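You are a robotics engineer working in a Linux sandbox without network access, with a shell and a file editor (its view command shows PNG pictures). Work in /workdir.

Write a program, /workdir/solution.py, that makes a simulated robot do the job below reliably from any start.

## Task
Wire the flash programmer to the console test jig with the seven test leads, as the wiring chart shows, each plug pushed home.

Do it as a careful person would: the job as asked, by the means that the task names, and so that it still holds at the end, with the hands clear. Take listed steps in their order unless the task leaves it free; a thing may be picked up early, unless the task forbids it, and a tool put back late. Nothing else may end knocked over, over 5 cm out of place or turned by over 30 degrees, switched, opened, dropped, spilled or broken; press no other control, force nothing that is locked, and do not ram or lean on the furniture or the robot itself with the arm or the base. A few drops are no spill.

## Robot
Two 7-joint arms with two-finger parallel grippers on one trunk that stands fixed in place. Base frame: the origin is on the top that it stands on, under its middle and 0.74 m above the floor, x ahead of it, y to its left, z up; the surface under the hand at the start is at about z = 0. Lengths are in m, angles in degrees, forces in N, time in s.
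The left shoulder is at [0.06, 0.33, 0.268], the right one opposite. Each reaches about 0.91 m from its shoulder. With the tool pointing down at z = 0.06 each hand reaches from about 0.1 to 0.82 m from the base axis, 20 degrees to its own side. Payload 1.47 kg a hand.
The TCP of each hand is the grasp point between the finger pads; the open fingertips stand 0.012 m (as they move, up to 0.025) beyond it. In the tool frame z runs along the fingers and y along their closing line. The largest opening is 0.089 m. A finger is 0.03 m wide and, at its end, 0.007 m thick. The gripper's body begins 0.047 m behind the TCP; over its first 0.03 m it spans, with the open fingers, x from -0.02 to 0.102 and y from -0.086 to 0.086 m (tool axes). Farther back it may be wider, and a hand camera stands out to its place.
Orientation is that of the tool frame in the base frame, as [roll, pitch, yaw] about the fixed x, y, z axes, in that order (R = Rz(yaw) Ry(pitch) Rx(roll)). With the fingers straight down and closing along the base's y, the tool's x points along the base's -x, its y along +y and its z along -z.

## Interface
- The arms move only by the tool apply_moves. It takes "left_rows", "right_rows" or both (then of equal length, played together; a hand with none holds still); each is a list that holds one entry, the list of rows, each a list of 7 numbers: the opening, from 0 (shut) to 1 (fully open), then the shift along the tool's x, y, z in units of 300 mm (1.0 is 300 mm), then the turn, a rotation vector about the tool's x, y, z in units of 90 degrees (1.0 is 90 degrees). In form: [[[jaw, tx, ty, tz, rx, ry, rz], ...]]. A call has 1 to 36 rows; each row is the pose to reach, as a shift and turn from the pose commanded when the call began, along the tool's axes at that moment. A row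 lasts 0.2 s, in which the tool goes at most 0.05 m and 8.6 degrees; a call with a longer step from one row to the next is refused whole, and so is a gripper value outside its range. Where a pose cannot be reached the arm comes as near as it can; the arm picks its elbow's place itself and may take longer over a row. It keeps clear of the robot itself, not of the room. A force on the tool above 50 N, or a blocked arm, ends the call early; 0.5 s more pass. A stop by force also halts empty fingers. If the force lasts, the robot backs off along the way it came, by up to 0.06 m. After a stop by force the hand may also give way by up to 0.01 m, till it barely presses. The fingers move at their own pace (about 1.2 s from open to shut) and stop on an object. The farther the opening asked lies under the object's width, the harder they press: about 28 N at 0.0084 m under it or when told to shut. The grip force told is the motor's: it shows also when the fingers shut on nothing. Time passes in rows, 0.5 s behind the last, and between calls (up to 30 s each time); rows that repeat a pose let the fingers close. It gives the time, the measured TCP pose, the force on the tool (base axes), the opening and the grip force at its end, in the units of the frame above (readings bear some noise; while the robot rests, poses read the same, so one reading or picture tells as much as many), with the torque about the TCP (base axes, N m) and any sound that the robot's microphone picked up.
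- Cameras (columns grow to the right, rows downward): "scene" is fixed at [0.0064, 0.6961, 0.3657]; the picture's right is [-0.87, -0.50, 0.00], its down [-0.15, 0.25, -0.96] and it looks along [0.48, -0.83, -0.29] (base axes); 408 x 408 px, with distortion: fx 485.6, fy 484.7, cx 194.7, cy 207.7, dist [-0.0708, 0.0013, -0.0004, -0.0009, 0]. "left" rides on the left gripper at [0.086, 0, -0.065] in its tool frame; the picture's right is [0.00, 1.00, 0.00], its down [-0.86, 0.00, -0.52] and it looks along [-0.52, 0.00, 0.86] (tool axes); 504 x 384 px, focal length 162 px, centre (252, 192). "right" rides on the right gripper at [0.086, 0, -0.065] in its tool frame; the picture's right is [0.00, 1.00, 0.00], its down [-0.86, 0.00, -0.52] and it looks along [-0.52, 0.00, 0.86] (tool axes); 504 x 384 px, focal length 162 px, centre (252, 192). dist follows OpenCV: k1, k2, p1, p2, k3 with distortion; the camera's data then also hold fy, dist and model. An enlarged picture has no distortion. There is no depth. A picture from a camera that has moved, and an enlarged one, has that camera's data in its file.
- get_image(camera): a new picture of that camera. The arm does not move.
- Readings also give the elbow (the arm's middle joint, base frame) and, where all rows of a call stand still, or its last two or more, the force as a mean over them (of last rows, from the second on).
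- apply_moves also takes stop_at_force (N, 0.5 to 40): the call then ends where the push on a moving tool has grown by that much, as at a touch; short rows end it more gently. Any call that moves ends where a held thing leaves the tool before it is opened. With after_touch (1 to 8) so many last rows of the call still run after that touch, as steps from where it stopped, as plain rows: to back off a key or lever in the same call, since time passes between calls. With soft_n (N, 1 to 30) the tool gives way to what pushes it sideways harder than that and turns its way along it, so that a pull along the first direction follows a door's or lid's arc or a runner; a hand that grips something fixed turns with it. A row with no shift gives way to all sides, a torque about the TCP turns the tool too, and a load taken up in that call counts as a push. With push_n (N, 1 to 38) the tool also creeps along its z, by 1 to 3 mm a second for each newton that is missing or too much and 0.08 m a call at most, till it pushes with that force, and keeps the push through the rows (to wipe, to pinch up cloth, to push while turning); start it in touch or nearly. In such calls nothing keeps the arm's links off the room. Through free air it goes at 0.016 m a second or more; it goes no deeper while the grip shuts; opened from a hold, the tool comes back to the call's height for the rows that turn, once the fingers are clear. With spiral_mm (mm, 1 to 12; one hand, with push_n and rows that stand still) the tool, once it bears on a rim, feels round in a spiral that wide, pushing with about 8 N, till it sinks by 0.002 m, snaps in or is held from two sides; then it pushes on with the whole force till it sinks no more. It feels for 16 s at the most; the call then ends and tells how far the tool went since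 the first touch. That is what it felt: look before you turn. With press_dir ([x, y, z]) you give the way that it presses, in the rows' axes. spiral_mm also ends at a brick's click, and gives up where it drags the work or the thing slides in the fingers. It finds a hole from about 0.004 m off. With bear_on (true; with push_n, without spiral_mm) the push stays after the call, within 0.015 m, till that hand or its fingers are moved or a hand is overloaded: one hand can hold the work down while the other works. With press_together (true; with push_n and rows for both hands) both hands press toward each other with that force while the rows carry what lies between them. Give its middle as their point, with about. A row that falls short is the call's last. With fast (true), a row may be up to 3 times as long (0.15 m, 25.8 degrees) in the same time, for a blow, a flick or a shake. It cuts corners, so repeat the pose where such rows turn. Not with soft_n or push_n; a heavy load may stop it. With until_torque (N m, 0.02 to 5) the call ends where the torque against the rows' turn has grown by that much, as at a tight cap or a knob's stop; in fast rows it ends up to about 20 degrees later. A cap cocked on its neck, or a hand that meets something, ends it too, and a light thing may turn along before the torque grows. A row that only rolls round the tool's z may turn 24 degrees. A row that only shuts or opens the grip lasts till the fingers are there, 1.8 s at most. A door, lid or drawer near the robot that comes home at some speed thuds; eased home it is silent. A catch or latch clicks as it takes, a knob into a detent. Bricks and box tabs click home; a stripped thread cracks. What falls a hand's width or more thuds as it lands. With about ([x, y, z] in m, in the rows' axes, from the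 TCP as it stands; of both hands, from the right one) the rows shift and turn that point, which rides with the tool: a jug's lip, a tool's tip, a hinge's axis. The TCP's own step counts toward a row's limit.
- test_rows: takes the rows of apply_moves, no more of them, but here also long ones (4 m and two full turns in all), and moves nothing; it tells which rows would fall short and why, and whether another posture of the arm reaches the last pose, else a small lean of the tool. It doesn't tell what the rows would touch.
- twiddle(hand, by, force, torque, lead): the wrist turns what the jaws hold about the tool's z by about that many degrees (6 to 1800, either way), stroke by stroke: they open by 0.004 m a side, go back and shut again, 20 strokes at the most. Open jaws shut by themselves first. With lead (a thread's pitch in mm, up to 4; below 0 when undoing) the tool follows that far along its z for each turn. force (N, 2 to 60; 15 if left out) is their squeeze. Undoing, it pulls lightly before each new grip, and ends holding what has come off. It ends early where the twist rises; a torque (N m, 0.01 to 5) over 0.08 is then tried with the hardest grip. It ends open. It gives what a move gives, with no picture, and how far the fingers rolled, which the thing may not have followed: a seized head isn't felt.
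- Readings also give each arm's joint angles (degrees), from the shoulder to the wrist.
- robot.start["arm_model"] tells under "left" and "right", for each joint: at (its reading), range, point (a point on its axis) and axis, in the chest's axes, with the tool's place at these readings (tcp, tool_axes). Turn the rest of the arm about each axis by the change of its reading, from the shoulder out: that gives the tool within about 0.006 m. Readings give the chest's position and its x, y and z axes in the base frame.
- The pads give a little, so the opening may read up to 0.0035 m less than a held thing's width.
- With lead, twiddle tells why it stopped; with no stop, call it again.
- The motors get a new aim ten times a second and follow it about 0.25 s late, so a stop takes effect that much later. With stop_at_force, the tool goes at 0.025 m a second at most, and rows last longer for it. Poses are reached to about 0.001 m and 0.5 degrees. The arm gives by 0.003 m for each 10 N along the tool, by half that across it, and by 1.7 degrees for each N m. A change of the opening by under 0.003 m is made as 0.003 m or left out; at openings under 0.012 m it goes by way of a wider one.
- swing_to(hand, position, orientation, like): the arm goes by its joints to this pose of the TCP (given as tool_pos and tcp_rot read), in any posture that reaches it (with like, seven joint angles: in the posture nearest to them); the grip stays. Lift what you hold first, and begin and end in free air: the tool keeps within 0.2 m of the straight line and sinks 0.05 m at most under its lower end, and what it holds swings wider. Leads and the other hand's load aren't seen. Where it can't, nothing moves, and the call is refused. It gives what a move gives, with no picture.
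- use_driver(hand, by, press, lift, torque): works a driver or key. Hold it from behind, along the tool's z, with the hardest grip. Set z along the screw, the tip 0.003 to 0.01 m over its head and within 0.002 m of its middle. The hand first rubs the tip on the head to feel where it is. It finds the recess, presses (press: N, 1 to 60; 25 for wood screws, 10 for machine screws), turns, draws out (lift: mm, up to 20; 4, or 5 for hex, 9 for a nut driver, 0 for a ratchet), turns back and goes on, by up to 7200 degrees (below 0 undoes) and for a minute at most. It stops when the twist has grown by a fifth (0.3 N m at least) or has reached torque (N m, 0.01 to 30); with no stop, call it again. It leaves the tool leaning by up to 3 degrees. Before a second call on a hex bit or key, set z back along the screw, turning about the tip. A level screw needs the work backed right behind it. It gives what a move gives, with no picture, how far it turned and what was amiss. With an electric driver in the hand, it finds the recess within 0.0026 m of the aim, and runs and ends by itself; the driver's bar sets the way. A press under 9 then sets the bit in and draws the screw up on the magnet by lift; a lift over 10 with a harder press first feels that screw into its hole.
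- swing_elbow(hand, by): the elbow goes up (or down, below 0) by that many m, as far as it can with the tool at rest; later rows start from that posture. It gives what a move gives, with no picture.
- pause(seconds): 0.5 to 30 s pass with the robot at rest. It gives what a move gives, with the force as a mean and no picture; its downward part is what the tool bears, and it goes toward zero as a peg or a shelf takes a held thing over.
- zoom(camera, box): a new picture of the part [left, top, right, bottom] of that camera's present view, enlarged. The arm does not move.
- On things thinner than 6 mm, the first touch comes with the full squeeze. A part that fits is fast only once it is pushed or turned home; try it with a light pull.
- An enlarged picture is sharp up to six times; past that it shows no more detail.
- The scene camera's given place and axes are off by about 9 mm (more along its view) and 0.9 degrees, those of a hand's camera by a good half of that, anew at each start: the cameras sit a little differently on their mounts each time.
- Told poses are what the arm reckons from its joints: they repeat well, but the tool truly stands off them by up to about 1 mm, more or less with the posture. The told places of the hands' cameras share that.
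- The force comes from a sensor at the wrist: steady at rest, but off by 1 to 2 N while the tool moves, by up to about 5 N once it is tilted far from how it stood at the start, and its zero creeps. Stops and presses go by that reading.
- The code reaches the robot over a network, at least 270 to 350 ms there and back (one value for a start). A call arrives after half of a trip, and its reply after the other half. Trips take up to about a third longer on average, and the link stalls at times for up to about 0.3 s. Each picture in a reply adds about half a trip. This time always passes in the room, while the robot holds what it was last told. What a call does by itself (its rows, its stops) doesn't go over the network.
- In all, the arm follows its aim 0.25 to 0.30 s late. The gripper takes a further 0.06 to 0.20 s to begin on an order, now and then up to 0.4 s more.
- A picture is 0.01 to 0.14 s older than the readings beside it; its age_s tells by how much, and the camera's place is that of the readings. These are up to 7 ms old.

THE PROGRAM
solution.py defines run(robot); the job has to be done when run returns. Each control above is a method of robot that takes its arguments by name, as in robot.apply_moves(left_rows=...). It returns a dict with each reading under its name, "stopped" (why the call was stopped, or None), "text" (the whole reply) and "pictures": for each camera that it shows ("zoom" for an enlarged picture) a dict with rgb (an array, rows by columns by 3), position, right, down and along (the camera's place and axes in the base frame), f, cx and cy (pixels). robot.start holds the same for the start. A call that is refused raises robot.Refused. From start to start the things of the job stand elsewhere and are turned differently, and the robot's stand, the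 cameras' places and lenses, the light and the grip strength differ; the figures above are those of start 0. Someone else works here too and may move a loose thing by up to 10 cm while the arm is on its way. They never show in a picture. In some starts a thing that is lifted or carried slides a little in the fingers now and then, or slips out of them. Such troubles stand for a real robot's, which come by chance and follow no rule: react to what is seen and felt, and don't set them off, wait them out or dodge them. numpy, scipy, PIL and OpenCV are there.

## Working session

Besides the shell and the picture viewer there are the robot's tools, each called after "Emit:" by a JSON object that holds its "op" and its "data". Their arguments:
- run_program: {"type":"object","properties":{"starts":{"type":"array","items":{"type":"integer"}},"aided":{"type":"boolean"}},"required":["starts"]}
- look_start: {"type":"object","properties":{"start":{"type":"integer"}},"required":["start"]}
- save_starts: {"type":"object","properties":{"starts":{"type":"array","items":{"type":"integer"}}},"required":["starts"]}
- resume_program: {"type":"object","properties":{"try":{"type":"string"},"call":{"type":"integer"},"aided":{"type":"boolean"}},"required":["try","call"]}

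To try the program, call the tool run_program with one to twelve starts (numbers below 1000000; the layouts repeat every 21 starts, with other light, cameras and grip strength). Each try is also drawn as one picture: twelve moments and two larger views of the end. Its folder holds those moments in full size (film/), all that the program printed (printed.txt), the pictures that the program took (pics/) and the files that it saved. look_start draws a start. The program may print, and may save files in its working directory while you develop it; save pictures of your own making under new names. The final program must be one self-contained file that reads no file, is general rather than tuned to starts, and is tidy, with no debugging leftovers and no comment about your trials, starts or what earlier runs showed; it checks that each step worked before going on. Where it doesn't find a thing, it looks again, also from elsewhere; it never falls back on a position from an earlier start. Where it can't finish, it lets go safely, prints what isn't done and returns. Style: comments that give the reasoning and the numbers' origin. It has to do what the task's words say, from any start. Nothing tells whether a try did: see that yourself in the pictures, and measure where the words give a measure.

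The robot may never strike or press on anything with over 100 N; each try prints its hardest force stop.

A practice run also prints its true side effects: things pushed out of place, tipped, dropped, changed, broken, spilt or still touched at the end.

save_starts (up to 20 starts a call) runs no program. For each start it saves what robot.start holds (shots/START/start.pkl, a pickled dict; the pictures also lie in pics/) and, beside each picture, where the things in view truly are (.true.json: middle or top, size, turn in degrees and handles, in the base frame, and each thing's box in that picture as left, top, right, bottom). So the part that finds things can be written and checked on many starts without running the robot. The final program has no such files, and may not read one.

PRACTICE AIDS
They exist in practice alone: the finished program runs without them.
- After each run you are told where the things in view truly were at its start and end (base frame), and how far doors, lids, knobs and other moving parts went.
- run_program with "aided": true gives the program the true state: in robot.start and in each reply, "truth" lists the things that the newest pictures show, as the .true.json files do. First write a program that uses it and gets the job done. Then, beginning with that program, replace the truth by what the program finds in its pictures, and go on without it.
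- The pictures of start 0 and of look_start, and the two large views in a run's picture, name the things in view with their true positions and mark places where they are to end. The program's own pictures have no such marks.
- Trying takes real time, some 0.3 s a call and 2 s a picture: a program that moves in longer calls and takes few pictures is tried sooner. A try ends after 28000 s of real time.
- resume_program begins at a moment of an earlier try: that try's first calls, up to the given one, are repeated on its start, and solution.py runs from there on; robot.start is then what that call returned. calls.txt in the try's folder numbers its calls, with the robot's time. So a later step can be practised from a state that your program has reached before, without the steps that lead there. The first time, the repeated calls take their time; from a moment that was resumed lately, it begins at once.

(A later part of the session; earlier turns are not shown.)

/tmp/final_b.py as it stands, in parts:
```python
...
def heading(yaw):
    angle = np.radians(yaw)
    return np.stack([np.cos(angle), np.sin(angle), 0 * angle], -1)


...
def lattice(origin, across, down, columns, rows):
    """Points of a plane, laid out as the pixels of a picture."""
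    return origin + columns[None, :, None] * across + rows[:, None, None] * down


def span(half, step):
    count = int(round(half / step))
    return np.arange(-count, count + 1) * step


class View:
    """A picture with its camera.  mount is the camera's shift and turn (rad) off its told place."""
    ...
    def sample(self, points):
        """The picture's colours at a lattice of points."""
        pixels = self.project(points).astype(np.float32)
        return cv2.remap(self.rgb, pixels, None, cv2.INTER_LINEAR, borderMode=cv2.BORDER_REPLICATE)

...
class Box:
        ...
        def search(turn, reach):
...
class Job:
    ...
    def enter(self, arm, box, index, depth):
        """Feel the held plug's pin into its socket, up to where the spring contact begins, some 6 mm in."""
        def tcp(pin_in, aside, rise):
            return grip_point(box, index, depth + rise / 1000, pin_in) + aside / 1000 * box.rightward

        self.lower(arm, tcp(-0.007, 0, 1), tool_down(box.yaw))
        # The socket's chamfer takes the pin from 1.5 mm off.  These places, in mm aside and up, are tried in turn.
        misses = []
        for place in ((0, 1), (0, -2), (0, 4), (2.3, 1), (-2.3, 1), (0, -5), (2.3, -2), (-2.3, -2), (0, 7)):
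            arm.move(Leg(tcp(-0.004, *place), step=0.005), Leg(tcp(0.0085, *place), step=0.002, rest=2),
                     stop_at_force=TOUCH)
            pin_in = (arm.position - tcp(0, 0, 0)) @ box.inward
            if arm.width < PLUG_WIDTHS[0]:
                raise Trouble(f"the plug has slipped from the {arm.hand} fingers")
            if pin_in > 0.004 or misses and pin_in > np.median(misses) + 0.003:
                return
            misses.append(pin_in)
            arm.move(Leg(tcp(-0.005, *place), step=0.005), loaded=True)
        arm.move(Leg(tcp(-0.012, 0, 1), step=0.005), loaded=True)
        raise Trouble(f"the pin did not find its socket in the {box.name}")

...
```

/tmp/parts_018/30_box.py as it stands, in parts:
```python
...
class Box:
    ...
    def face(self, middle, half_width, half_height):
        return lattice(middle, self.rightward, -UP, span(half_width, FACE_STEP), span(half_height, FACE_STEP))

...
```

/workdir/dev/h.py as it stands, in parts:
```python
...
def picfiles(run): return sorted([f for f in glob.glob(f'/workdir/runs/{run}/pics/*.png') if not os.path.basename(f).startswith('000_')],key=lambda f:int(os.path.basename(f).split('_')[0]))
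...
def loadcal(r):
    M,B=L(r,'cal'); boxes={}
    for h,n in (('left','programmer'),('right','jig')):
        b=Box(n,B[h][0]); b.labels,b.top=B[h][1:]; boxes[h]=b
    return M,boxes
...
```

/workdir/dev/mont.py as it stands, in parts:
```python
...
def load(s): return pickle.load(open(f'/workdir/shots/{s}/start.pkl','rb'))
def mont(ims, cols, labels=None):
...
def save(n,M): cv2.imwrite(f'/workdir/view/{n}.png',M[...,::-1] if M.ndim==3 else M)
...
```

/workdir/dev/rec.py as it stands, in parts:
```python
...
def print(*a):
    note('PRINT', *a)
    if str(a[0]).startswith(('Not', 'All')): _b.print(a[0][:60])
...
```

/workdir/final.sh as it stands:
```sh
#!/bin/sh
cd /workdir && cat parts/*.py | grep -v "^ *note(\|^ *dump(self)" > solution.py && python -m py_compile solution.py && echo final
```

```bash
cd /workdir && grep -B12 "#272 " runs/033_start2014/log.txt | grep " pic "; grep -B8 "#174 " runs/033_start2001/log.txt | grep " pic ";  cat > dev/t.py <<'E'
from dev.h import *
ims=[];labs=[]
def go(r,ks):
    M,_=loadcal(r)
    for k in ks:
        views=[View(P(r,k),M['left']),View(P(r,k+1),M['right'])]
        pts=lattice(np.array([0.30,0.0,0.0055]),heading(-90),heading(180),span(0.27,0.001),span(0.15,0.001))
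        ims.append(np.ascontiguousarray(np.where(pts[...,1:2]>0,views[0].sample(pts),views[1].sample(pts)))); labs.append(f'{r[9:]} {k}')
def sv(r):
    F=[round(json.load(open(f[:-4]+'.json'))['f']) for f in picfiles(r)]
    return [k for k in range(1,len(F)-1) if F[k]==249==F[k+1] and F[k-1]!=249]
go('033_start2014',[k for k in sv('033_start2014') if k in (43,46) or 63<k<80][:6])
go('033_start2001',[k for k in sv('033_start2001') if 42<k][:3])
save('a',mont(ims,3,labs))
E
python -m dev.t
```

```text
  #268 pic 66 left [168, 100, 336, 228] cpu 0.0
  #170 pic 45 left [168, 100, 336, 228] cpu 0.0
```

View /workdir/view/a.png

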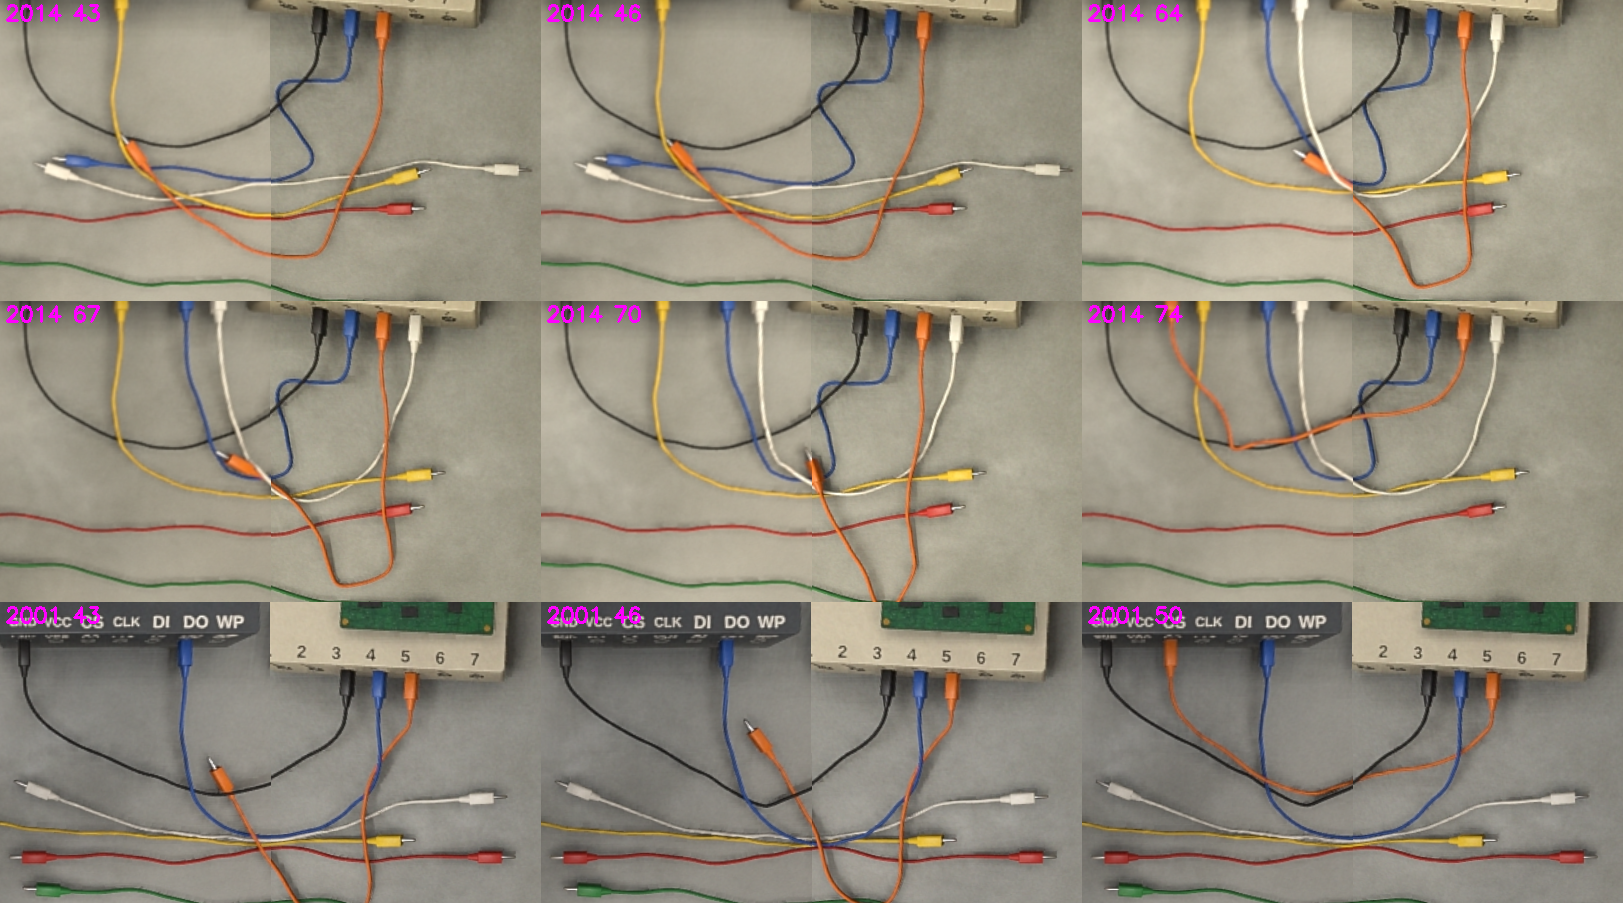

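```bash
cd /workdir && cat > dev/t.py <<'E'
import glob,re,collections
C=collections.defaultdict(collections.Counter)
for f in sorted(glob.glob('runs/0[23]*/log.txt')):
    if f[5:8] in('020','021','031'): continue
    L=open(f).read().split('\n')
    for i,l in enumerate(L):
        if l.startswith('press'):
            w=float(re.search(r' w ([\d.]+)',L[i+1]).group(1)); out='ok'
            for m in L[i+1:]:
                if m.startswith('SURVEY') or m.startswith('inspect'): break
                if m.startswith('PRINT Try'): out=re.sub('left|right|programmer|jig|[\d.]+','',m[20:50]); break
            C[round(w*2500)/2.5][out]+=1
for w in sorted(C): print(w,dict(C[w]))
E
python -m dev.t 2>/dev/null; grep -B6 "fell short" runs/033_start2013/log.txt | sed 's/real=[0-9]* cpu [0-9.]* //' | cut -c1-260; grep -B45 "did not find" runs/033_start2012/log.txt | grep "^entry\|^press\|^fit\|^way\|STEP\|^colour" | cut -c1-150;  grep -B8 "met some" runs/033_start2016/log.txt | cut -c1-170
```

```text
10.4 {'ok': 13, 'the lead in the  hand did ': 1}
10.8 {'ok': 427, 'the lead in the  hand did ': 2, 'the pin did not find its socke': 2, 'the  hand fell short of i': 3, 'the plug did not snap into the': 1}
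11.2 {'ok': 37, 'the plug did not snap into the': 1, 'the lead in the  hand did': 2, 'the lead in the  hand did ': 2}
11.6 {'ok': 24}
12.0 {'ok': 3, 'the lead in the  hand did ': 1}
12.4 {'the  fingers shut to ': 1}
  #198 apply l t=550.9 [0.413, -0.0347, 0.0518] [-179.9, -0.2, 179.4] F [0.4, -0.4, -0.4] w 0.0112 el 0.0971 j [-140, -63, 18] 
  #199 apply l t=553.8 [0.4268, -0.0341, 0.0505] [180.0, -0.6, 179.4] F [-5.58, 0.89, -0.57] w 0.0112 el 0.0979 j [-139, -65, 18] 
entry 6 0.0010 0.0063 -0.0004 0.0000 [-5.58  0.89 -0.57]
  #200 apply r t=556.3 [0.4808, -0.1645, 0.1646] [174.8, -43.2, 129.4] F [-0.1, 0.1, -0.2] w 0.0000 el -0.3171 j [39, 79, -142] ['right hand out of reach, approached as far as the arm can: row 8 (row 8: the arm would meet the other arm; sho']
  #201 apply l t=558.6 [0.405, -0.0336, 0.0505] [179.9, 0.1, 179.3] F [0.3, -0.4, -0.5] w 0.0108 el 0.0880 j [-134, -64, 15] 
  #202 apply r t=559.9 [0.4808, -0.1645, 0.1739] [174.6, -43.1, 129.6] F [-0.4, 0.1, -0.2] w 0.0000 el -0.3168 j [39, 80, -141] ['right hand out of reach, approached as far as the arm can: row 2 (row 2: the arm would meet the other arm; sho']
PRINT Trying again: the right hand fell short of its aim
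STEP connect right [ 0.2014 -0.143   0.0055] [Grasp(middle=array([ 0.2014, -0.143 ,  0.0055]), yaw=np.float64(282.0), roll=0, bold=False), 'green']
fit [ 0.2018 -0.1429  0.0055] 282.0479
way 0.0000 False
press -0.0014 0.0108 [-0.79 -0.53  7.3 ]
colour 110.4593 0.4925 0.1913
entry 6 0.0010 0.0039 0.0000 0.0004 [-0.7  0.5  0.4]
entry 6 -0.0020 0.0000 -0.0001 -0.0015 [ 0.   0.4 -0.1]
entry 6 0.0040 0.0000 0.0001 0.0040 [ 0.2  0.3 -0.3]
entry 6 0.0010 0.0013 0.0016 0.0003 [ 0.4  0.9 -0.7]
entry 6 0.0010 0.0003 -0.0016 0.0012 [-0.2  0.1 -0.6]
entry 6 -0.0050 0.0006 0.0004 -0.0047 [-0.6  0.8 -0.5]
entry 6 -0.0020 0.0010 0.0031 -0.0030 [ 0.9  0.  -0.8]
entry 6 -0.0020 0.0016 -0.0022 -0.0029 [ 0.   0.3 -0.7]
entry 6 0.0070 0.0015 0.0006 0.0067 [-0.5  0.8 -0.2]
  #295 swing r t=807.7 real=1662 cpu 2.4 [0.5399, -0.153, 0.2883] [153.1, 49.8, 155.5] F [0.6, -0.2, 0.2] w 0.0000 el -0.3210 j [-86, 1, -69] 
  #296 swing r t=811.0 real=1667 cpu 0.0 [0.2916, -0.2405, 0.1289] [178.4, 0.8, 140.4] F [0.5, -0.2, -0.1] w 0.0000 el -0.2682 j [-163, -45, 39] 
  #297 apply r t=814.1 real=1671 cpu 0.0 [0.2052, -0.3276, 0.0956] [179.8, 0.0, 78.1] F [0.6, -0.4, 0.0] w 0.0187 el -0.2449 j [-159, -42, 71] 
  #298 pic 64 right [168, 100, 336, 228] cpu 0.0
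hover [(np.float32(0.99655384), array([ 0.2062, -0.3209,  0.0055]), np.float64(258.0))]
fit [ 0.2068 -0.3185  0.0055] 260.1252
way 0.0000 False
  #299 apply r t=818.0 real=1676 cpu 0.1 [0.2112, -0.3124, 0.0563] [-170.1, 0.2, 80.1] F [0.8, 0.0, 0.1] w 0.0187 el -0.3250 j [-176, -36, 98] ['right hand out of reach, 
PRINT Trying again: the right hand met something on its way down
```

```bash
cd /workdir && cat > dev/t2.py <<'E'
from dev.sub import *
sub(J,'''        # The socket's chamfer takes the pin from 1.5 mm off.  These places, in mm aside and up, are tried in turn.
        misses = []
        for place in ((0, 1), (0, -2), (0, 4), (2.3, 1), (-2.3, 1), (0, -5), (2.3, -2), (-2.3, -2), (0, 7)):
''','''        # The socket's chamfer takes the pin from 1.5 mm off.  These places, in mm aside and up, are tried in turn;
        # the likeliest comes up again once the misses have shown where the pin meets the face.
        misses = []
        for place in ((0, 1), (0, -2), (0, 4), (0, 1), (2.3, 1), (-2.3, 1), (0, -5), (2.3, -2), (-2.3, -2), (0, 7)):
''')
E
python -m dev.t2 && ./final.sh && cp solution.py /tmp/final_c.py && rm -rf /tmp/parts_034 && cp -r parts /tmp/parts_034; awk 'length>120' solution.py | wc -l; grep -n "note(\|dump(\|open(\|pickle\|truth" solution.py; python -m pyflakes solution.py 2>&1 | head; diff /tmp/final_b.py solution.py; cat parts/40_chart.py | head -30
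```

```text
final
0
python3.13: No module named pyflakes
940a941
> BACK_OUT = 0.035            # about twice as far as a held plug sticks out of the fingers
1308c1309,1310
<         arm.move(Leg(opening=0.0092, rest=2), Leg(grasp.tcp - 0.0035 * UP, step=0.002, rest=2), loaded=True)
---
>         sink = 0.0015 if grasp.roll else 0.0035         # a leaning hand has one fingertip 2 mm lower
>         arm.move(Leg(opening=0.0092, rest=2), Leg(grasp.tcp - sink * UP, step=0.002, rest=2), loaded=True)
1312a1315,1317
>         # A lead that lies across the pin would ride along to the box and get pinched there; backing out sheds it.
>         if self.has_room(grasp, -BACK_OUT):
>             arm.move(Leg(arm.position - BACK_OUT * heading(grasp.yaw), step=0.007), stop_at_force=TAUT)
1356d1360
<         arm.carrying = gap > SNAP_GAP
1392c1396,1397
<         # The socket's chamfer takes the pin from 1.5 mm off.  These places, in mm aside and up, are tried in turn.
---
>         # The socket's chamfer takes the pin from 1.5 mm off.  These places, in mm aside and up, are tried in turn;
>         # the likeliest comes up again once the misses have shown where the pin meets the face.
1394c1399
<         for place in ((0, 1), (0, -2), (0, 4), (2.3, 1), (-2.3, 1), (0, -5), (2.3, -2), (-2.3, -2), (0, 7)):
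---
>         for place in ((0, 1), (0, -2), (0, 4), (0, 1), (2.3, 1), (-2.3, 1), (0, -5), (2.3, -2), (-2.3, -2), (0, 7)):
1496a1502,1503
>             if fit < 0.45:          # a loop may lie over it; the slanting view then helps, though it reads 0.7 mm more
>                 gap = min(gap, box.standing_out(front, index)[1] - 0.0007)
# ---------------------------------------------------------------- chart

def nearest_hue(hue):
    """For each pixel the index of the nearest of the leads' hues."""
    return np.argmin([np.abs(wrap(hue - known)) for known in HUES.values()], axis=0)


def find_bars(rgb):
    """The two ends, in pixels, of each coloured bar of the chart."""
    paper = np.median(rgb[rgb.min(2) > np.percentile(rgb.min(2), 60)], axis=0)
    hue, saturation, value = cv2.split(cv2.cvtColor((rgb / paper).astype(np.float32), cv2.COLOR_RGB2HSV))
    bars = {}
    for index, colour in enumerate(HUES):
        mask = (nearest_hue(hue) == index) & (saturation > 0.35) & (value > 0.25)
        mask = ndimage.binary_closing(ndimage.binary_opening(mask, np.ones((5, 5))), np.ones((1, 121)))
        blobs, count = ndimage.label(mask)
        if not count:
            raise Trouble(f"the chart's {colour} bar was not found")
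        rows, columns = np.nonzero(blobs == np.bincount(blobs.ravel())[1:].argmax() + 1)
        line = np.polyfit(columns, rows, 1)
        # The hand cameras see the chart upside down, so its left end has the larger column.
        bars[colour] = np.array([[column, np.polyval(line, column)] for column in (columns.max(), columns.min())])
    return bars


def word_shape(ink):
    """A word (bright on dark), cut to its outline and scaled to one size for comparing."""
    ink = ink - np.median(ink)
    blobs, _ = ndimage.label(ink > 0.45 * np.percentile(ink, 99.5))
    rim = np.r_[0, blobs[0], blobs[-1], blobs[:, 0], blobs[:, -1]]
```

Emit:
{"op": "run_program", "data": {"starts": [3004,3005,3007,3009,3010,3011,3013,3015,3016,3018,3019,3022]}}

```text
start 3004: the program ran to its end; ended at 924 s after 341 calls; force stops 0; side effects: none; picture: runs/034_start3004/film.png
truly, at the start (base frame, m): black test lead middle [0.335, 0.032, 0.002]; black test plug middle [0.335, 0.262, 0.006], turned 96.0 degrees; black test plug middle [0.335, -0.198, 0.006], turned 73.0 degrees; red test lead middle [0.31, -0.122, 0.002]; red test plug middle [0.321, 0.108, 0.006], turned 81.0 degrees; red test plug middle [0.3, -0.352, 0.006], turned 95.0 degrees; orange test lead middle [0.389, 0.075, 0.002]; orange test plug middle [0.395, 0.305, 0.006], turned 89.0 degrees; orange test plug middle [0.384, -0.154, 0.006], turned 98.0 degrees; yellow test lead middle [0.263, -0.033, 0.002]; yellow test plug middle [0.274, 0.188, 0.006], turned 67.0 degrees; yellow test plug middle [0.265, -0.254, 0.006], turned 90.0 degrees; green test lead middle [0.172, 0.048, 0.002]; green test plug middle [0.161, 0.277, 0.006], turned 111.0 degrees; green test plug middle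 [0.184, -0.182, 0.006], turned 97.0 degrees; blue test lead middle [0.403, 0.004, 0.002]
truly, at the end (base frame, m): black test lead middle [0.362, 0.079, 0.012]; black test plug middle [0.445, 0.245, 0.03], turned 130.0 degrees; black test plug middle [0.445, -0.085, 0.03], turned -56.0 degrees; red test lead middle [0.338, 0.095, 0.013]; red test plug middle [0.445, 0.215, 0.03], turned -120.0 degrees; red test plug middle [0.445, -0.025, 0.03], turned -50.0 degrees; orange test lead middle [0.364, 0.022, 0.012]; orange test plug middle [0.445, 0.185, 0.03], turned 144.0 degrees; orange test plug middle [0.445, -0.145, 0.03], turned -37.0 degrees; yellow test lead middle [0.333, 0.047, 0.014]; yellow test plug middle [0.445, 0.155, 0.03], turned -134.0 degrees; yellow test plug middle [0.445, -0.055, 0.03], turned -60.0 degrees; green test lead middle [0.359, -0.041, 0.021]; green test plug middle [0.445, 0.125, 0.03], turned 159.0 degrees; green test plug middle [0.445, -0.205, 0.03], turned 48.0 degrees; blue test lead middle [0.36, 0.004, 0.013]
Looking again: the chart could not be read
All fourteen plugs are home.

start 3005: the program ran to its end; ended at 1057 s after 381 calls; force stops 0; side effects: none; picture: runs/034_start3005/film.png
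truly, at the start (base frame, m): black test lead middle [0.314, -0.01, 0.002]; black test plug middle [0.303, 0.22, 0.006], turned 97.0 degrees; black test plug middle [0.324, -0.24, 0.006], turned 77.0 degrees; red test lead middle [0.195, 0.013, 0.002]; red test plug middle [0.154, 0.233, 0.006], turned 109.0 degrees; red test plug middle [0.238, -0.21, 0.006], turned 100.0 degrees; orange test lead middle [0.416, -0.149, 0.003]; orange test plug middle [0.4, 0.08, 0.006], turned 94.0 degrees; orange test plug middle [0.432, -0.378, 0.006], turned 117.0 degrees; yellow test lead middle [0.275, -0.119, 0.002]; yellow test plug middle [0.272, 0.11, 0.006], turned 80.0 degrees; yellow test plug middle [0.272, -0.348, 0.006], turned 83.0 degrees; green test lead middle [0.17, -0.038, 0.003]; green test plug middle [0.19, 0.189, 0.006], turned 82.0 degrees; green test plug middle [0.153, -0.266, 0.006], turned 85.0 degrees; blue test lead middle [0.393, -0.052, 0.002]
truly, at the end (base frame, m): black test lead middle [0.349, -0.011, 0.014]; black test plug middle [0.445, 0.145, 0.03], turned 123.0 degrees; black test plug middle [0.434, -0.168, 0.03], turned 56.0 degrees; red test lead middle [0.329, 0.005, 0.014]; red test plug middle [0.445, 0.115, 0.03], turned -167.0 degrees; red test plug middle [0.433, -0.108, 0.03], turned -46.0 degrees; orange test lead middle [0.352, -0.075, 0.013]; orange test plug middle [0.445, 0.085, 0.03], turned -114.0 degrees; orange test plug middle [0.435, -0.228, 0.03], turned -71.0 degrees; yellow test lead middle [0.327, -0.037, 0.014]; yellow test plug middle [0.445, 0.055, 0.03], turned 119.0 degrees; yellow test plug middle [0.433, -0.138, 0.03], turned 28.0 degrees; green test lead middle [0.349, -0.13, 0.02]; green test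 plug middle [0.445, 0.025, 0.03], turned 145.0 degrees; green test plug middle [0.436, -0.288, 0.03], turned -149.0 degrees; blue test lead middle [0.326, -0.096, 0.011]
All fourteen plugs are home.

start 3007: the program ran to its end; ended at 980 s after 356 calls; force stops 0; side effects: none; picture: runs/034_start3007/film.png
truly, at the start (base frame, m): black test lead middle [0.372, 0.013, 0.003]; black test plug middle [0.396, 0.239, 0.006], turned 54.0 degrees; black test plug middle [0.346, -0.214, 0.006], turned 83.0 degrees; red test lead middle [0.285, -0.168, 0.002]; red test plug middle [0.247, 0.059, 0.006], turned 94.0 degrees; red test plug middle [0.324, -0.394, 0.006], turned 104.0 degrees; orange test lead middle [0.368, 0.008, 0.002]; orange test plug middle [0.349, 0.237, 0.006], turned 97.0 degrees; orange test plug middle [0.385, -0.221, 0.006], turned 106.0 degrees; yellow test lead middle [0.213, -0.027, 0.002]; yellow test plug middle [0.252, 0.199, 0.006], turned 68.0 degrees; yellow test plug middle [0.173, -0.252, 0.006], turned 73.0 degrees; green test lead middle [0.192, -0.12, 0.003]; green test plug middle [0.158, 0.106, 0.006], turned 137.0 degrees; green test plug middle [0.227, -0.347, 0.006], turned 121.0 degrees; blue test lead middle [0.406, -0.076, 0.002]
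truly, at the end (base frame, m): black test lead middle [0.354, -0.018, 0.012]; black test plug middle [0.445, 0.145, 0.03], turned 177.0 degrees; black test plug middle [0.435, -0.177, 0.03], turned 41.0 degrees; red test lead middle [0.342, -0.022, 0.014]; red test plug middle [0.445, 0.115, 0.03], turned -146.0 degrees; red test plug middle [0.438, -0.117, 0.03], turned 40.0 degrees; orange test lead middle [0.352, -0.073, 0.011]; orange test plug middle [0.445, 0.085, 0.03], turned -151.0 degrees; orange test plug middle [0.433, -0.237, 0.03], turned -5.0 degrees; yellow test lead middle [0.328, -0.04, 0.015]; yellow test plug middle [0.445, 0.055, 0.03], turned -169.0 degrees; yellow test plug middle [0.437, -0.147, 0.03], turned 33.0 degrees; green test lead middle [0.349, -0.135, 0.019]; green test plug middle [0.445, 0.025, 0.03], turned -101.0 degrees; green test plug middle [0.431, -0.297, 0.03], turned 32.0 degrees; blue test lead middle [0.338, -0.072, 0.012]
All fourteen plugs are home.

start 3009: the program ran to its end; ended at 1155 s after 420 calls; force stops 0; side effects: none; picture: runs/034_start3009/film.png
truly, at the start (base frame, m): black test lead middle [0.335, -0.07, 0.002]; black test plug middle [0.373, 0.156, 0.006], turned 83.0 degrees; black test plug middle [0.295, -0.296, 0.006], turned -40.0 degrees; red test lead middle [0.194, 0.008, 0.002]; red test plug middle [0.195, 0.238, 0.006], turned 86.0 degrees; red test plug middle [0.195, -0.222, 0.006], turned 96.0 degrees; orange test lead middle [0.353, 0.018, 0.003]; orange test plug middle [0.345, 0.244, 0.006], turned 112.0 degrees; orange test plug middle [0.345, -0.204, 0.006], turned 115.0 degrees; yellow test lead middle [0.222, 0.108, 0.002]; yellow test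 plug middle [0.233, 0.338, 0.006], turned 66.0 degrees; yellow test plug middle [0.212, -0.122, 0.006], turned 89.0 degrees; green test lead middle [0.146, -0.005, 0.002]; green test plug middle [0.13, -0.235, 0.006], turned 90.0 degrees; blue test lead middle [0.31, 0.02, 0.003]; blue test plug middle [0.306, 0.25, 0.006], turned 175.0 degrees
truly, at the end (base frame, m): black test lead middle [0.302, 0.085, 0.012]; black test plug middle [0.395, 0.245, 0.03], turned -93.0 degrees; black test plug middle [0.366, -0.088, 0.03], turned 20.0 degrees; red test lead middle [0.276, 0.098, 0.013]; red test plug middle [0.395, 0.215, 0.03], turned -177.0 degrees; red test plug middle [0.369, -0.028, 0.03], turned -18.0 degrees; orange test lead middle [0.298, 0.025, 0.013]; orange test plug middle [0.395, 0.185, 0.03], turned 129.0 degrees; orange test plug middle [0.364, -0.148, 0.03], turned -71.0 degrees; yellow test lead middle [0.271, 0.052, 0.013]; yellow test plug middle [0.395, 0.155, 0.03], turned 140.0 degrees; yellow test plug middle [0.368, -0.058, 0.03], turned 15.0 degrees; green test lead middle [0.293, -0.036, 0.021]; green test plug middle [0.395, 0.125, 0.03], turned 155.0 degrees; green test plug middle [0.361, -0.208, 0.03], turned 73.0 degrees; blue test lead middle [0.27, 0.001, 0.012]
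Trying again: the lead in the left hand did not come along
Laying the orange plug down where it is: the lead in the left hand did not come along
All fourteen plugs are home.

start 3010: the program ran to its end; ended at 959 s after 349 calls; force stops 0; side effects: none; picture: runs/034_start3010/film.png
truly, at the start (base frame, m): black test lead middle [0.336, 0.061, 0.002]; black test plug middle [0.333, 0.29, 0.006], turned 92.0 degrees; black test plug middle [0.336, -0.167, 0.006], turned 88.0 degrees; red test lead middle [0.244, 0.008, 0.002]; red test plug middle [0.245, 0.238, 0.006], turned 86.0 degrees; red test plug middle [0.245, -0.222, 0.006], turned 96.0 degrees; orange test lead middle [0.387, 0.107, 0.002]; orange test plug middle [0.388, 0.337, 0.006], turned 86.0 degrees; orange test plug middle [0.385, -0.123, 0.006], turned 100.0 degrees; yellow test lead middle [0.192, 0.108, 0.002]; yellow test plug middle [0.199, 0.337, 0.006], turned 69.0 degrees; yellow test plug middle [0.185, -0.122, 0.006], turned 96.0 degrees; green test lead middle [0.174, 0.026, 0.003]; green test plug middle [0.174, 0.247, 0.006], turned 135.0 degrees; green test plug middle [0.216, -0.197, 0.006], turned -10.0 degrees; blue test lead middle [0.412, -0.044, 0.002]
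truly, at the end (base frame, m): black test lead middle [0.35, 0.075, 0.013]; black test plug middle [0.445, 0.245, 0.03], turned 160.0 degrees; black test plug middle [0.418, -0.081, 0.03], turned -60.0 degrees; red test lead middle [0.322, 0.099, 0.012]; red test plug middle [0.445, 0.215, 0.03], turned -144.0 degrees; red test plug middle [0.413, -0.022, 0.03], turned 55.0 degrees; orange test lead middle [0.354, 0.022, 0.01]; orange test plug middle [0.445, 0.185, 0.03], turned 117.0 degrees; orange test plug middle [0.423, -0.141, 0.03], turned 91.0 degrees; yellow test lead middle [0.319, 0.051, 0.015]; yellow test plug middle [0.445, 0.155, 0.03], turned 93.0 degrees; yellow test plug middle [0.415, -0.052, 0.03], turned -10.0 degrees; green test lead middle [0.351, -0.039, 0.02]; green test plug middle [0.445, 0.125, 0.03], turned -125.0 degrees; green test plug middle [0.428, -0.201, 0.03], turned -43.0 degrees; blue test lead middle [0.328, 0.006, 0.013]
All fourteen plugs are home.

start 3011: the program ran to its end; ended at 1172 s after 409 calls; force stops 0; side effects: none; picture: runs/034_start3011/film.png
truly, at the start (base frame, m): black test lead middle [0.25, 0.163, 0.002]; black test plug middle [0.218, 0.39, 0.006], turned -92.0 degrees; black test plug middle [0.28, -0.065, 0.006], turned -55.0 degrees; red test lead middle [0.186, 0.011, 0.002]; red test plug middle [0.196, 0.24, 0.006], turned 83.0 degrees; red test plug middle [0.178, -0.219, 0.006], turned 94.0 degrees; orange test lead middle [0.368, 0.109, 0.003]; orange test plug middle [0.38, 0.338, 0.006], turned 83.0 degrees; orange test plug middle [0.356, -0.119, 0.006], turned 85.0 degrees; yellow test lead middle [0.224, 0.066, 0.002]; yellow test plug middle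 [0.225, 0.295, 0.006], turned 71.0 degrees; yellow test plug middle [0.225, -0.164, 0.006], turned 92.0 degrees; green test lead middle [0.154, 0.02, 0.002]; green test plug middle [0.166, 0.25, 0.006], turned 105.0 degrees; green test plug middle [0.142, -0.209, 0.006], turned 91.0 degrees; blue test lead middle [0.348, 0.013, 0.002]
truly, at the end (base frame, m): black test lead middle [0.297, 0.141, 0.015]; black test plug middle [0.396, 0.295, 0.03], turned 139.0 degrees; black test plug middle [0.381, -0.02, 0.03], turned -56.0 degrees; red test lead middle [0.28, 0.151, 0.014]; red test plug middle [0.395, 0.265, 0.03], turned 123.0 degrees; red test plug middle [0.389, 0.04, 0.03], turned -15.0 degrees; orange test lead middle [0.296, 0.076, 0.011]; orange test plug middle [0.395, 0.235, 0.03], turned -130.0 degrees; orange test plug middle [0.374, -0.079, 0.03], turned -66.0 degrees; yellow test lead middle [0.276, 0.115, 0.013]; yellow test plug middle [0.395, 0.205, 0.03], turned -117.0 degrees; yellow test plug middle [0.385, 0.01, 0.03], turned -71.0 degrees; green test lead middle [0.289, 0.026, 0.019]; green test plug middle [0.395, 0.175, 0.03], turned 119.0 degrees; green test plug middle [0.367, -0.139, 0.03], turned 87.0 degrees; blue test lead middle [0.323, 0.096, 0.013]
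Trying again: the left hand fell short of its aim
All fourteen plugs are home.

start 3013: the program ran to its end; ended at 1057 s after 386 calls; force stops 0; side effects: none; picture: runs/034_start3013/film.png
truly, at the start (base frame, m): black test lead middle [0.406, -0.16, 0.002]; black test plug middle [0.429, 0.069, 0.006], turned 89.0 degrees; black test plug middle [0.382, -0.388, 0.006], turned 68.0 degrees; red test lead middle [0.262, -0.001, 0.003]; red test plug middle [0.292, 0.225, 0.006], turned 110.0 degrees; red test plug middle [0.228, -0.227, 0.006], turned 22.0 degrees; orange test lead middle [0.401, -0.008, 0.002]; orange test plug middle [0.415, 0.222, 0.006], turned 83.0 degrees; orange test plug middle [0.387, -0.237, 0.006], turned 97.0 degrees; yellow test lead middle [0.267, -0.114, 0.003]; yellow test plug middle [0.238, 0.113, 0.012], turned -28.0 degrees; yellow test plug middle [0.268, -0.343, 0.006], turned 152.0 degrees; green test lead middle [0.225, -0.081, 0.002]; green test plug middle [0.24, 0.148, 0.006], turned -94.0 degrees; green test plug middle [0.209, -0.311, 0.006], turned -40.0 degrees; blue test lead middle [0.343, -0.112, 0.002]
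truly, at the end (base frame, m): black test lead middle [0.346, -0.016, 0.01]; black test plug middle [0.445, 0.145, 0.03], turned -94.0 degrees; black test plug middle [0.423, -0.169, 0.03], turned -54.0 degrees; red test lead middle [0.326, 0.014, 0.013]; red test plug middle [0.445, 0.115, 0.03], turned -173.0 degrees; red test plug middle [0.425, -0.109, 0.03], turned 31.0 degrees; orange test lead middle [0.375, -0.041, 0.017]; orange test plug middle [0.445, 0.085, 0.03], turned -85.0 degrees; orange test plug middle [0.422, -0.229, 0.03], turned 26.0 degrees; yellow test lead middle [0.321, -0.032, 0.014]; yellow test plug middle [0.445, 0.055, 0.03], turned 109.0 degrees; yellow test plug middle [0.424, -0.139, 0.03], turned 49.0 degrees; green test lead middle [0.341, -0.128, 0.02]; green test plug middle [0.445, 0.025, 0.03], turned 149.0 degrees; green test plug middle [0.42, -0.289, 0.03], turned 109.0 degrees; blue test lead middle [0.323, -0.096, 0.012]
All fourteen plugs are home.

start 3015: the program ran to its end; ended at 1269 s after 458 calls; force stops 0; side effects: none; picture: runs/034_start3015/film.png
truly, at the start (base frame, m): black test lead middle [0.334, -0.068, 0.003]; black test plug middle [0.335, 0.163, 0.006], turned -91.0 degrees; black test plug middle [0.335, -0.298, 0.006], turned 92.0 degrees; red test lead middle [0.344, -0.174, 0.004]; red test plug middle [0.436, 0.022, 0.006], turned 49.0 degrees; red test plug middle [0.298, -0.395, 0.006], turned 113.0 degrees; orange test lead middle [0.393, -0.084, 0.002]; orange test plug middle [0.383, 0.145, 0.006], turned 97.0 degrees; orange test plug middle [0.395, -0.314, 0.006], turned 103.0 degrees; yellow test lead middle [0.252, -0.058, 0.002]; yellow test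 plug middle [0.243, 0.172, 0.006], turned 71.0 degrees; yellow test plug middle [0.262, -0.288, 0.006], turned 94.0 degrees; green test lead middle [0.165, -0.035, 0.002]; green test plug middle [0.207, -0.261, 0.006], turned 105.0 degrees; blue test lead middle [0.373, 0.008, 0.002]; blue test plug middle [0.405, 0.227, 0.006], turned 72.0 degrees
truly, at the end (base frame, m): black test lead middle [0.343, -0.01, 0.013]; black test plug middle [0.446, 0.145, 0.03], turned -113.0 degrees; black test plug middle [0.421, -0.163, 0.03], turned -69.0 degrees; red test lead middle [0.341, -0.019, 0.014]; red test plug middle [0.446, 0.115, 0.03], turned -111.0 degrees; red test plug middle [0.428, -0.103, 0.03], turned -86.0 degrees; orange test lead middle [0.345, -0.062, 0.014]; orange test plug middle [0.446, 0.085, 0.03], turned -114.0 degrees; orange test plug middle [0.415, -0.223, 0.03], turned -52.0 degrees; yellow test lead middle [0.321, -0.035, 0.014]; yellow test plug middle [0.446, 0.055, 0.03], turned 111.0 degrees; yellow test plug middle [0.425, -0.133, 0.03], turned -76.0 degrees; green test lead middle [0.333, -0.123, 0.02]; green test plug middle [0.446, 0.025, 0.03], turned 16.0 degrees; green test plug middle [0.409, -0.282, 0.03], turned 43.0 degrees; blue test lead middle [0.348, -0.047, 0.016]
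Trying again: another lead is in the way at the orange plug
Trying again: the lead in the right hand did not come along
Trying again: the lead in the left hand did not come along
Trying again: the plug did not snap into the programmer
All fourteen plugs are home.

start 3016: the program ran to its end; ended at 1373 s after 506 calls; force stops 0; side effects: none; picture: runs/034_start3016/film.png
truly, at the start (base frame, m): black test lead middle [0.311, 0.004, 0.002]; black test plug middle [0.335, 0.233, 0.006], turned -148.0 degrees; black test plug middle [0.287, -0.225, 0.006], turned -3.0 degrees; red test lead middle [0.17, -0.016, 0.003]; red test plug middle [0.199, 0.209, 0.006], turned 75.0 degrees; orange test lead middle [0.358, -0.106, 0.002]; orange test plug middle [0.358, 0.124, 0.006], turned 87.0 degrees; orange test plug middle [0.358, -0.336, 0.006], turned 99.0 degrees; yellow test lead middle [0.224, -0.084, 0.002]; yellow test plug middle [0.225, 0.146, 0.006], turned 70.0 degrees; yellow test plug middle [0.225, -0.314, 0.006], turned 91.0 degrees; green test lead middle [0.142, -0.128, 0.002]; green test plug middle [0.165, -0.348, 0.006], turned 107.0 degrees; blue test lead middle [0.319, -0.105, 0.002]; blue test plug middle [0.343, 0.123, 0.006], turned -170.0 degrees; blue test plug middle [0.303, -0.335, 0.006], turned 109.0 degrees
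truly, at the end (base frame, m): black test lead middle [0.309, -0.028, 0.013]; black test plug middle [0.392, 0.144, 0.03], turned -97.0 degrees; black test plug middle [0.381, -0.191, 0.03], turned -64.0 degrees; red test lead middle [0.295, -0.017, 0.018]; red test plug middle [0.393, 0.114, 0.03], turned -153.0 degrees; red test plug middle [0.382, -0.131, 0.03], turned 45.0 degrees; orange test lead middle [0.316, -0.073, 0.016]; orange test plug middle [0.393, 0.084, 0.03], turned 115.0 degrees; orange test plug middle [0.381, -0.251, 0.03], turned -86.0 degrees; yellow test lead middle [0.276, -0.054, 0.012]; yellow test plug middle [0.394, 0.054, 0.03], turned 175.0 degrees; yellow test plug middle [0.382, -0.161, 0.03], turned -8.0 degrees; green test lead middle [0.304, -0.141, 0.017]; green test plug middle [0.394, 0.024, 0.03], turned 135.0 degrees; green test plug middle [0.381, -0.311, 0.03], turned 41.0 degrees; blue test lead middle [0.285, -0.092, 0.011]
Trying again: the left fingers shut to 0.7 mm
Trying again: the lead in the left hand did not come along
Laying the blue plug down where it is: the lead in the left hand did not come along
Trying again: the right fingers shut to 0.0 mm
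Trying again: the right fingers shut to 0.0 mm
Trying again: the right fingers shut to 0.0 mm
Trying again: the right fingers shut to 0.0 mm
All fourteen plugs are home.

start 3018: the program ran to its end; ended at 1102 s after 415 calls; force stops 0; side effects: none; picture: runs/034_start3018/film.png
truly, at the start (base frame, m): black test lead middle [0.325, 0.103, 0.003]; black test plug middle [0.281, 0.329, 0.006], turned 23.0 degrees; black test plug middle [0.372, -0.122, 0.007], turned -169.0 degrees; red test lead middle [0.207, 0.114, 0.003]; red test plug middle [0.235, 0.342, 0.006], turned 104.0 degrees; red test plug middle [0.179, -0.115, 0.006], turned 83.0 degrees; orange test lead middle [0.378, -0.053, 0.002]; orange test plug middle [0.37, 0.177, 0.006], turned 91.0 degrees; orange test plug middle [0.385, -0.283, 0.006], turned 99.0 degrees; yellow test lead middle [0.226, 0.029, 0.003]; yellow test plug middle [0.206, 0.255, 0.006], turned 62.0 degrees; yellow test plug middle [0.212, -0.2, 0.006], turned 85.0 degrees; green test lead middle [0.207, -0.09, 0.002]; green test plug middle [0.145, 0.13, 0.006], turned 128.0 degrees; green test plug middle [0.27, -0.311, 0.006], turned 129.0 degrees; blue test lead middle [0.361, 0.021, 0.002]
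truly, at the end (base frame, m): black test lead middle [0.302, 0.089, 0.013]; black test plug middle [0.395, 0.245, 0.03], turned -159.0 degrees; black test plug middle [0.387, -0.072, 0.03], turned -70.0 degrees; red test lead middle [0.283, 0.106, 0.014]; red test plug middle [0.395, 0.215, 0.03], turned -175.0 degrees; red test plug middle [0.39, -0.012, 0.03], turned -1.0 degrees; orange test lead middle [0.306, 0.019, 0.014]; orange test plug middle [0.395, 0.185, 0.03], turned -92.0 degrees; orange test plug middle [0.384, -0.132, 0.03], turned -74.0 degrees; yellow test lead middle [0.279, 0.059, 0.013]; yellow test plug middle [0.396, 0.155, 0.03], turned 93.0 degrees; yellow test plug middle [0.388, -0.042, 0.03], turned 34.0 degrees; green test lead middle [0.297, -0.032, 0.019]; green test plug middle [0.395, 0.125, 0.03], turned -153.0 degrees; green test plug middle [0.381, -0.192, 0.03], turned -2.0 degrees; blue test lead middle [0.277, -0.009, 0.013]
Trying again: the right fingers shut to 12.2 mm
All fourteen plugs are home.

start 3019: the program ran to its end; ended at 978 s after 355 calls; force stops 0; side effects: none; picture: runs/034_start3019/film.png
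truly, at the start (base frame, m): black test lead middle [0.366, -0.05, 0.002]; black test plug middle [0.334, 0.178, 0.006], turned 102.0 degrees; black test plug middle [0.396, -0.278, 0.006], turned 82.0 degrees; red test lead middle [0.268, -0.081, 0.002]; red test plug middle [0.242, 0.135, 0.006], turned 102.0 degrees; red test plug middle [0.277, -0.299, 0.006], turned 98.0 degrees; orange test lead middle [0.398, 0.086, 0.002]; orange test plug middle [0.404, 0.316, 0.006], turned 85.0 degrees; orange test plug middle [0.391, -0.144, 0.006], turned 99.0 degrees; yellow test lead middle [0.261, -0.002, 0.003]; yellow test plug middle [0.268, 0.227, 0.006], turned 69.0 degrees; yellow test plug middle [0.255, -0.23, 0.006], turned 70.0 degrees; green test lead middle [0.216, 0.088, 0.002]; green test plug middle [0.217, 0.318, 0.006], turned 112.0 degrees; green test plug middle [0.215, -0.142, 0.006], turned 92.0 degrees; blue test lead middle [0.43, -0.015, 0.002]
truly, at the end (base frame, m): black test lead middle [0.366, 0.071, 0.015]; black test plug middle [0.445, 0.245, 0.03], turned -114.0 degrees; black test plug middle [0.445, -0.085, 0.03], turned -89.0 degrees; red test lead middle [0.369, 0.06, 0.018]; red test plug middle [0.445, 0.215, 0.03], turned -90.0 degrees; red test plug middle [0.445, -0.025, 0.03], turned -103.0 degrees; orange test lead middle [0.364, 0.02, 0.01]; orange test plug middle [0.445, 0.185, 0.03], turned 173.0 degrees; orange test plug middle [0.445, -0.145, 0.03], turned 80.0 degrees; yellow test lead middle [0.333, 0.054, 0.013]; yellow test plug middle [0.445, 0.155, 0.03], turned -139.0 degrees; yellow test plug middle [0.445, -0.055, 0.03], turned -60.0 degrees; green test lead middle [0.36, -0.04, 0.019]; green test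 plug middle [0.445, 0.125, 0.03], turned 178.0 degrees; green test plug middle [0.445, -0.205, 0.03], turned -5.0 degrees; blue test lead middle [0.34, 0.008, 0.011]
All fourteen plugs are home.

start 3022: the program ran to its end; ended at 1013 s after 374 calls; force stops 0; side effects: none; picture: runs/034_start3022/film.png
truly, at the start (base frame, m): black test lead middle [0.395, 0.106, 0.003]; black test plug middle [0.454, 0.329, 0.006], turned 78.0 degrees; black test plug middle [0.336, -0.116, 0.006], turned 76.0 degrees; red test lead middle [0.238, 0.098, 0.002]; red test plug middle [0.236, 0.328, 0.006], turned 86.0 degrees; red test plug middle [0.241, -0.132, 0.006], turned 97.0 degrees; orange test lead middle [0.408, 0.004, 0.003]; orange test plug middle [0.419, 0.234, 0.006], turned 87.0 degrees; orange test plug middle [0.398, -0.226, 0.006], turned 106.0 degrees; yellow test lead middle [0.315, 0.1, 0.003]; yellow test plug middle [0.36, 0.322, 0.006], turned 60.0 degrees; yellow test plug middle [0.276, -0.121, 0.006], turned 49.0 degrees; green test lead middle [0.165, 0.071, 0.002]; green test plug middle [0.19, 0.299, 0.006], turned 102.0 degrees; green test plug middle [0.139, -0.158, 0.006], turned 88.0 degrees; blue test lead middle [0.355, 0.003, 0.002]
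truly, at the end (base frame, m): black test lead middle [0.344, 0.103, 0.012]; black test plug middle [0.445, 0.245, 0.03], turned -106.0 degrees; black test plug middle [0.424, -0.063, 0.03], turned -78.0 degrees; red test lead middle [0.326, 0.112, 0.014]; red test plug middle [0.445, 0.215, 0.03], turned 131.0 degrees; red test plug middle [0.429, -0.003, 0.03], turned -77.0 degrees; orange test lead middle [0.36, 0.029, 0.014]; orange test plug middle [0.445, 0.185, 0.03], turned 95.0 degrees; orange test plug middle [0.418, -0.123, 0.03], turned -73.0 degrees; yellow test lead middle [0.328, 0.061, 0.013]; yellow test plug middle [0.445, 0.155, 0.03], turned -142.0 degrees; yellow test plug middle [0.426, -0.033, 0.03], turned -23.0 degrees; green test lead middle [0.335, -0.023, 0.019]; green test plug middle [0.445, 0.125, 0.03], turned -31.0 degrees; green test plug middle [0.414, -0.182, 0.03], turned 49.0 degrees; blue test lead middle [0.333, 0.032, 0.013]
All fourteen plugs are home.
```

```bash
cd /workdir; python -m dev.fin 034; cp view/a.png view/fin034.png; python -m dev.insp 034; python -m dev.insp2; python -m dev.pv 034_start3004 2 10 11
```

```text
24
034_start3011 81 left 4 top 0.39 0.2  front 0.42 0.8
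[[ 0.466  -0.6799  0.4067 -1.5685]
 [ 0.4901 -0.5282  0.4399 -0.6792]
 [ 0.5313 -0.2481  0.4942  0.1   ]
 [ 0.5729 -0.1033  0.5499  0.6178]
 [ 0.6169  0.0331  0.5961  1.0002]
 [ 0.6639  0.2656  0.636   1.425 ]
 [ 0.6732  0.379   0.6786  1.6683]]
```

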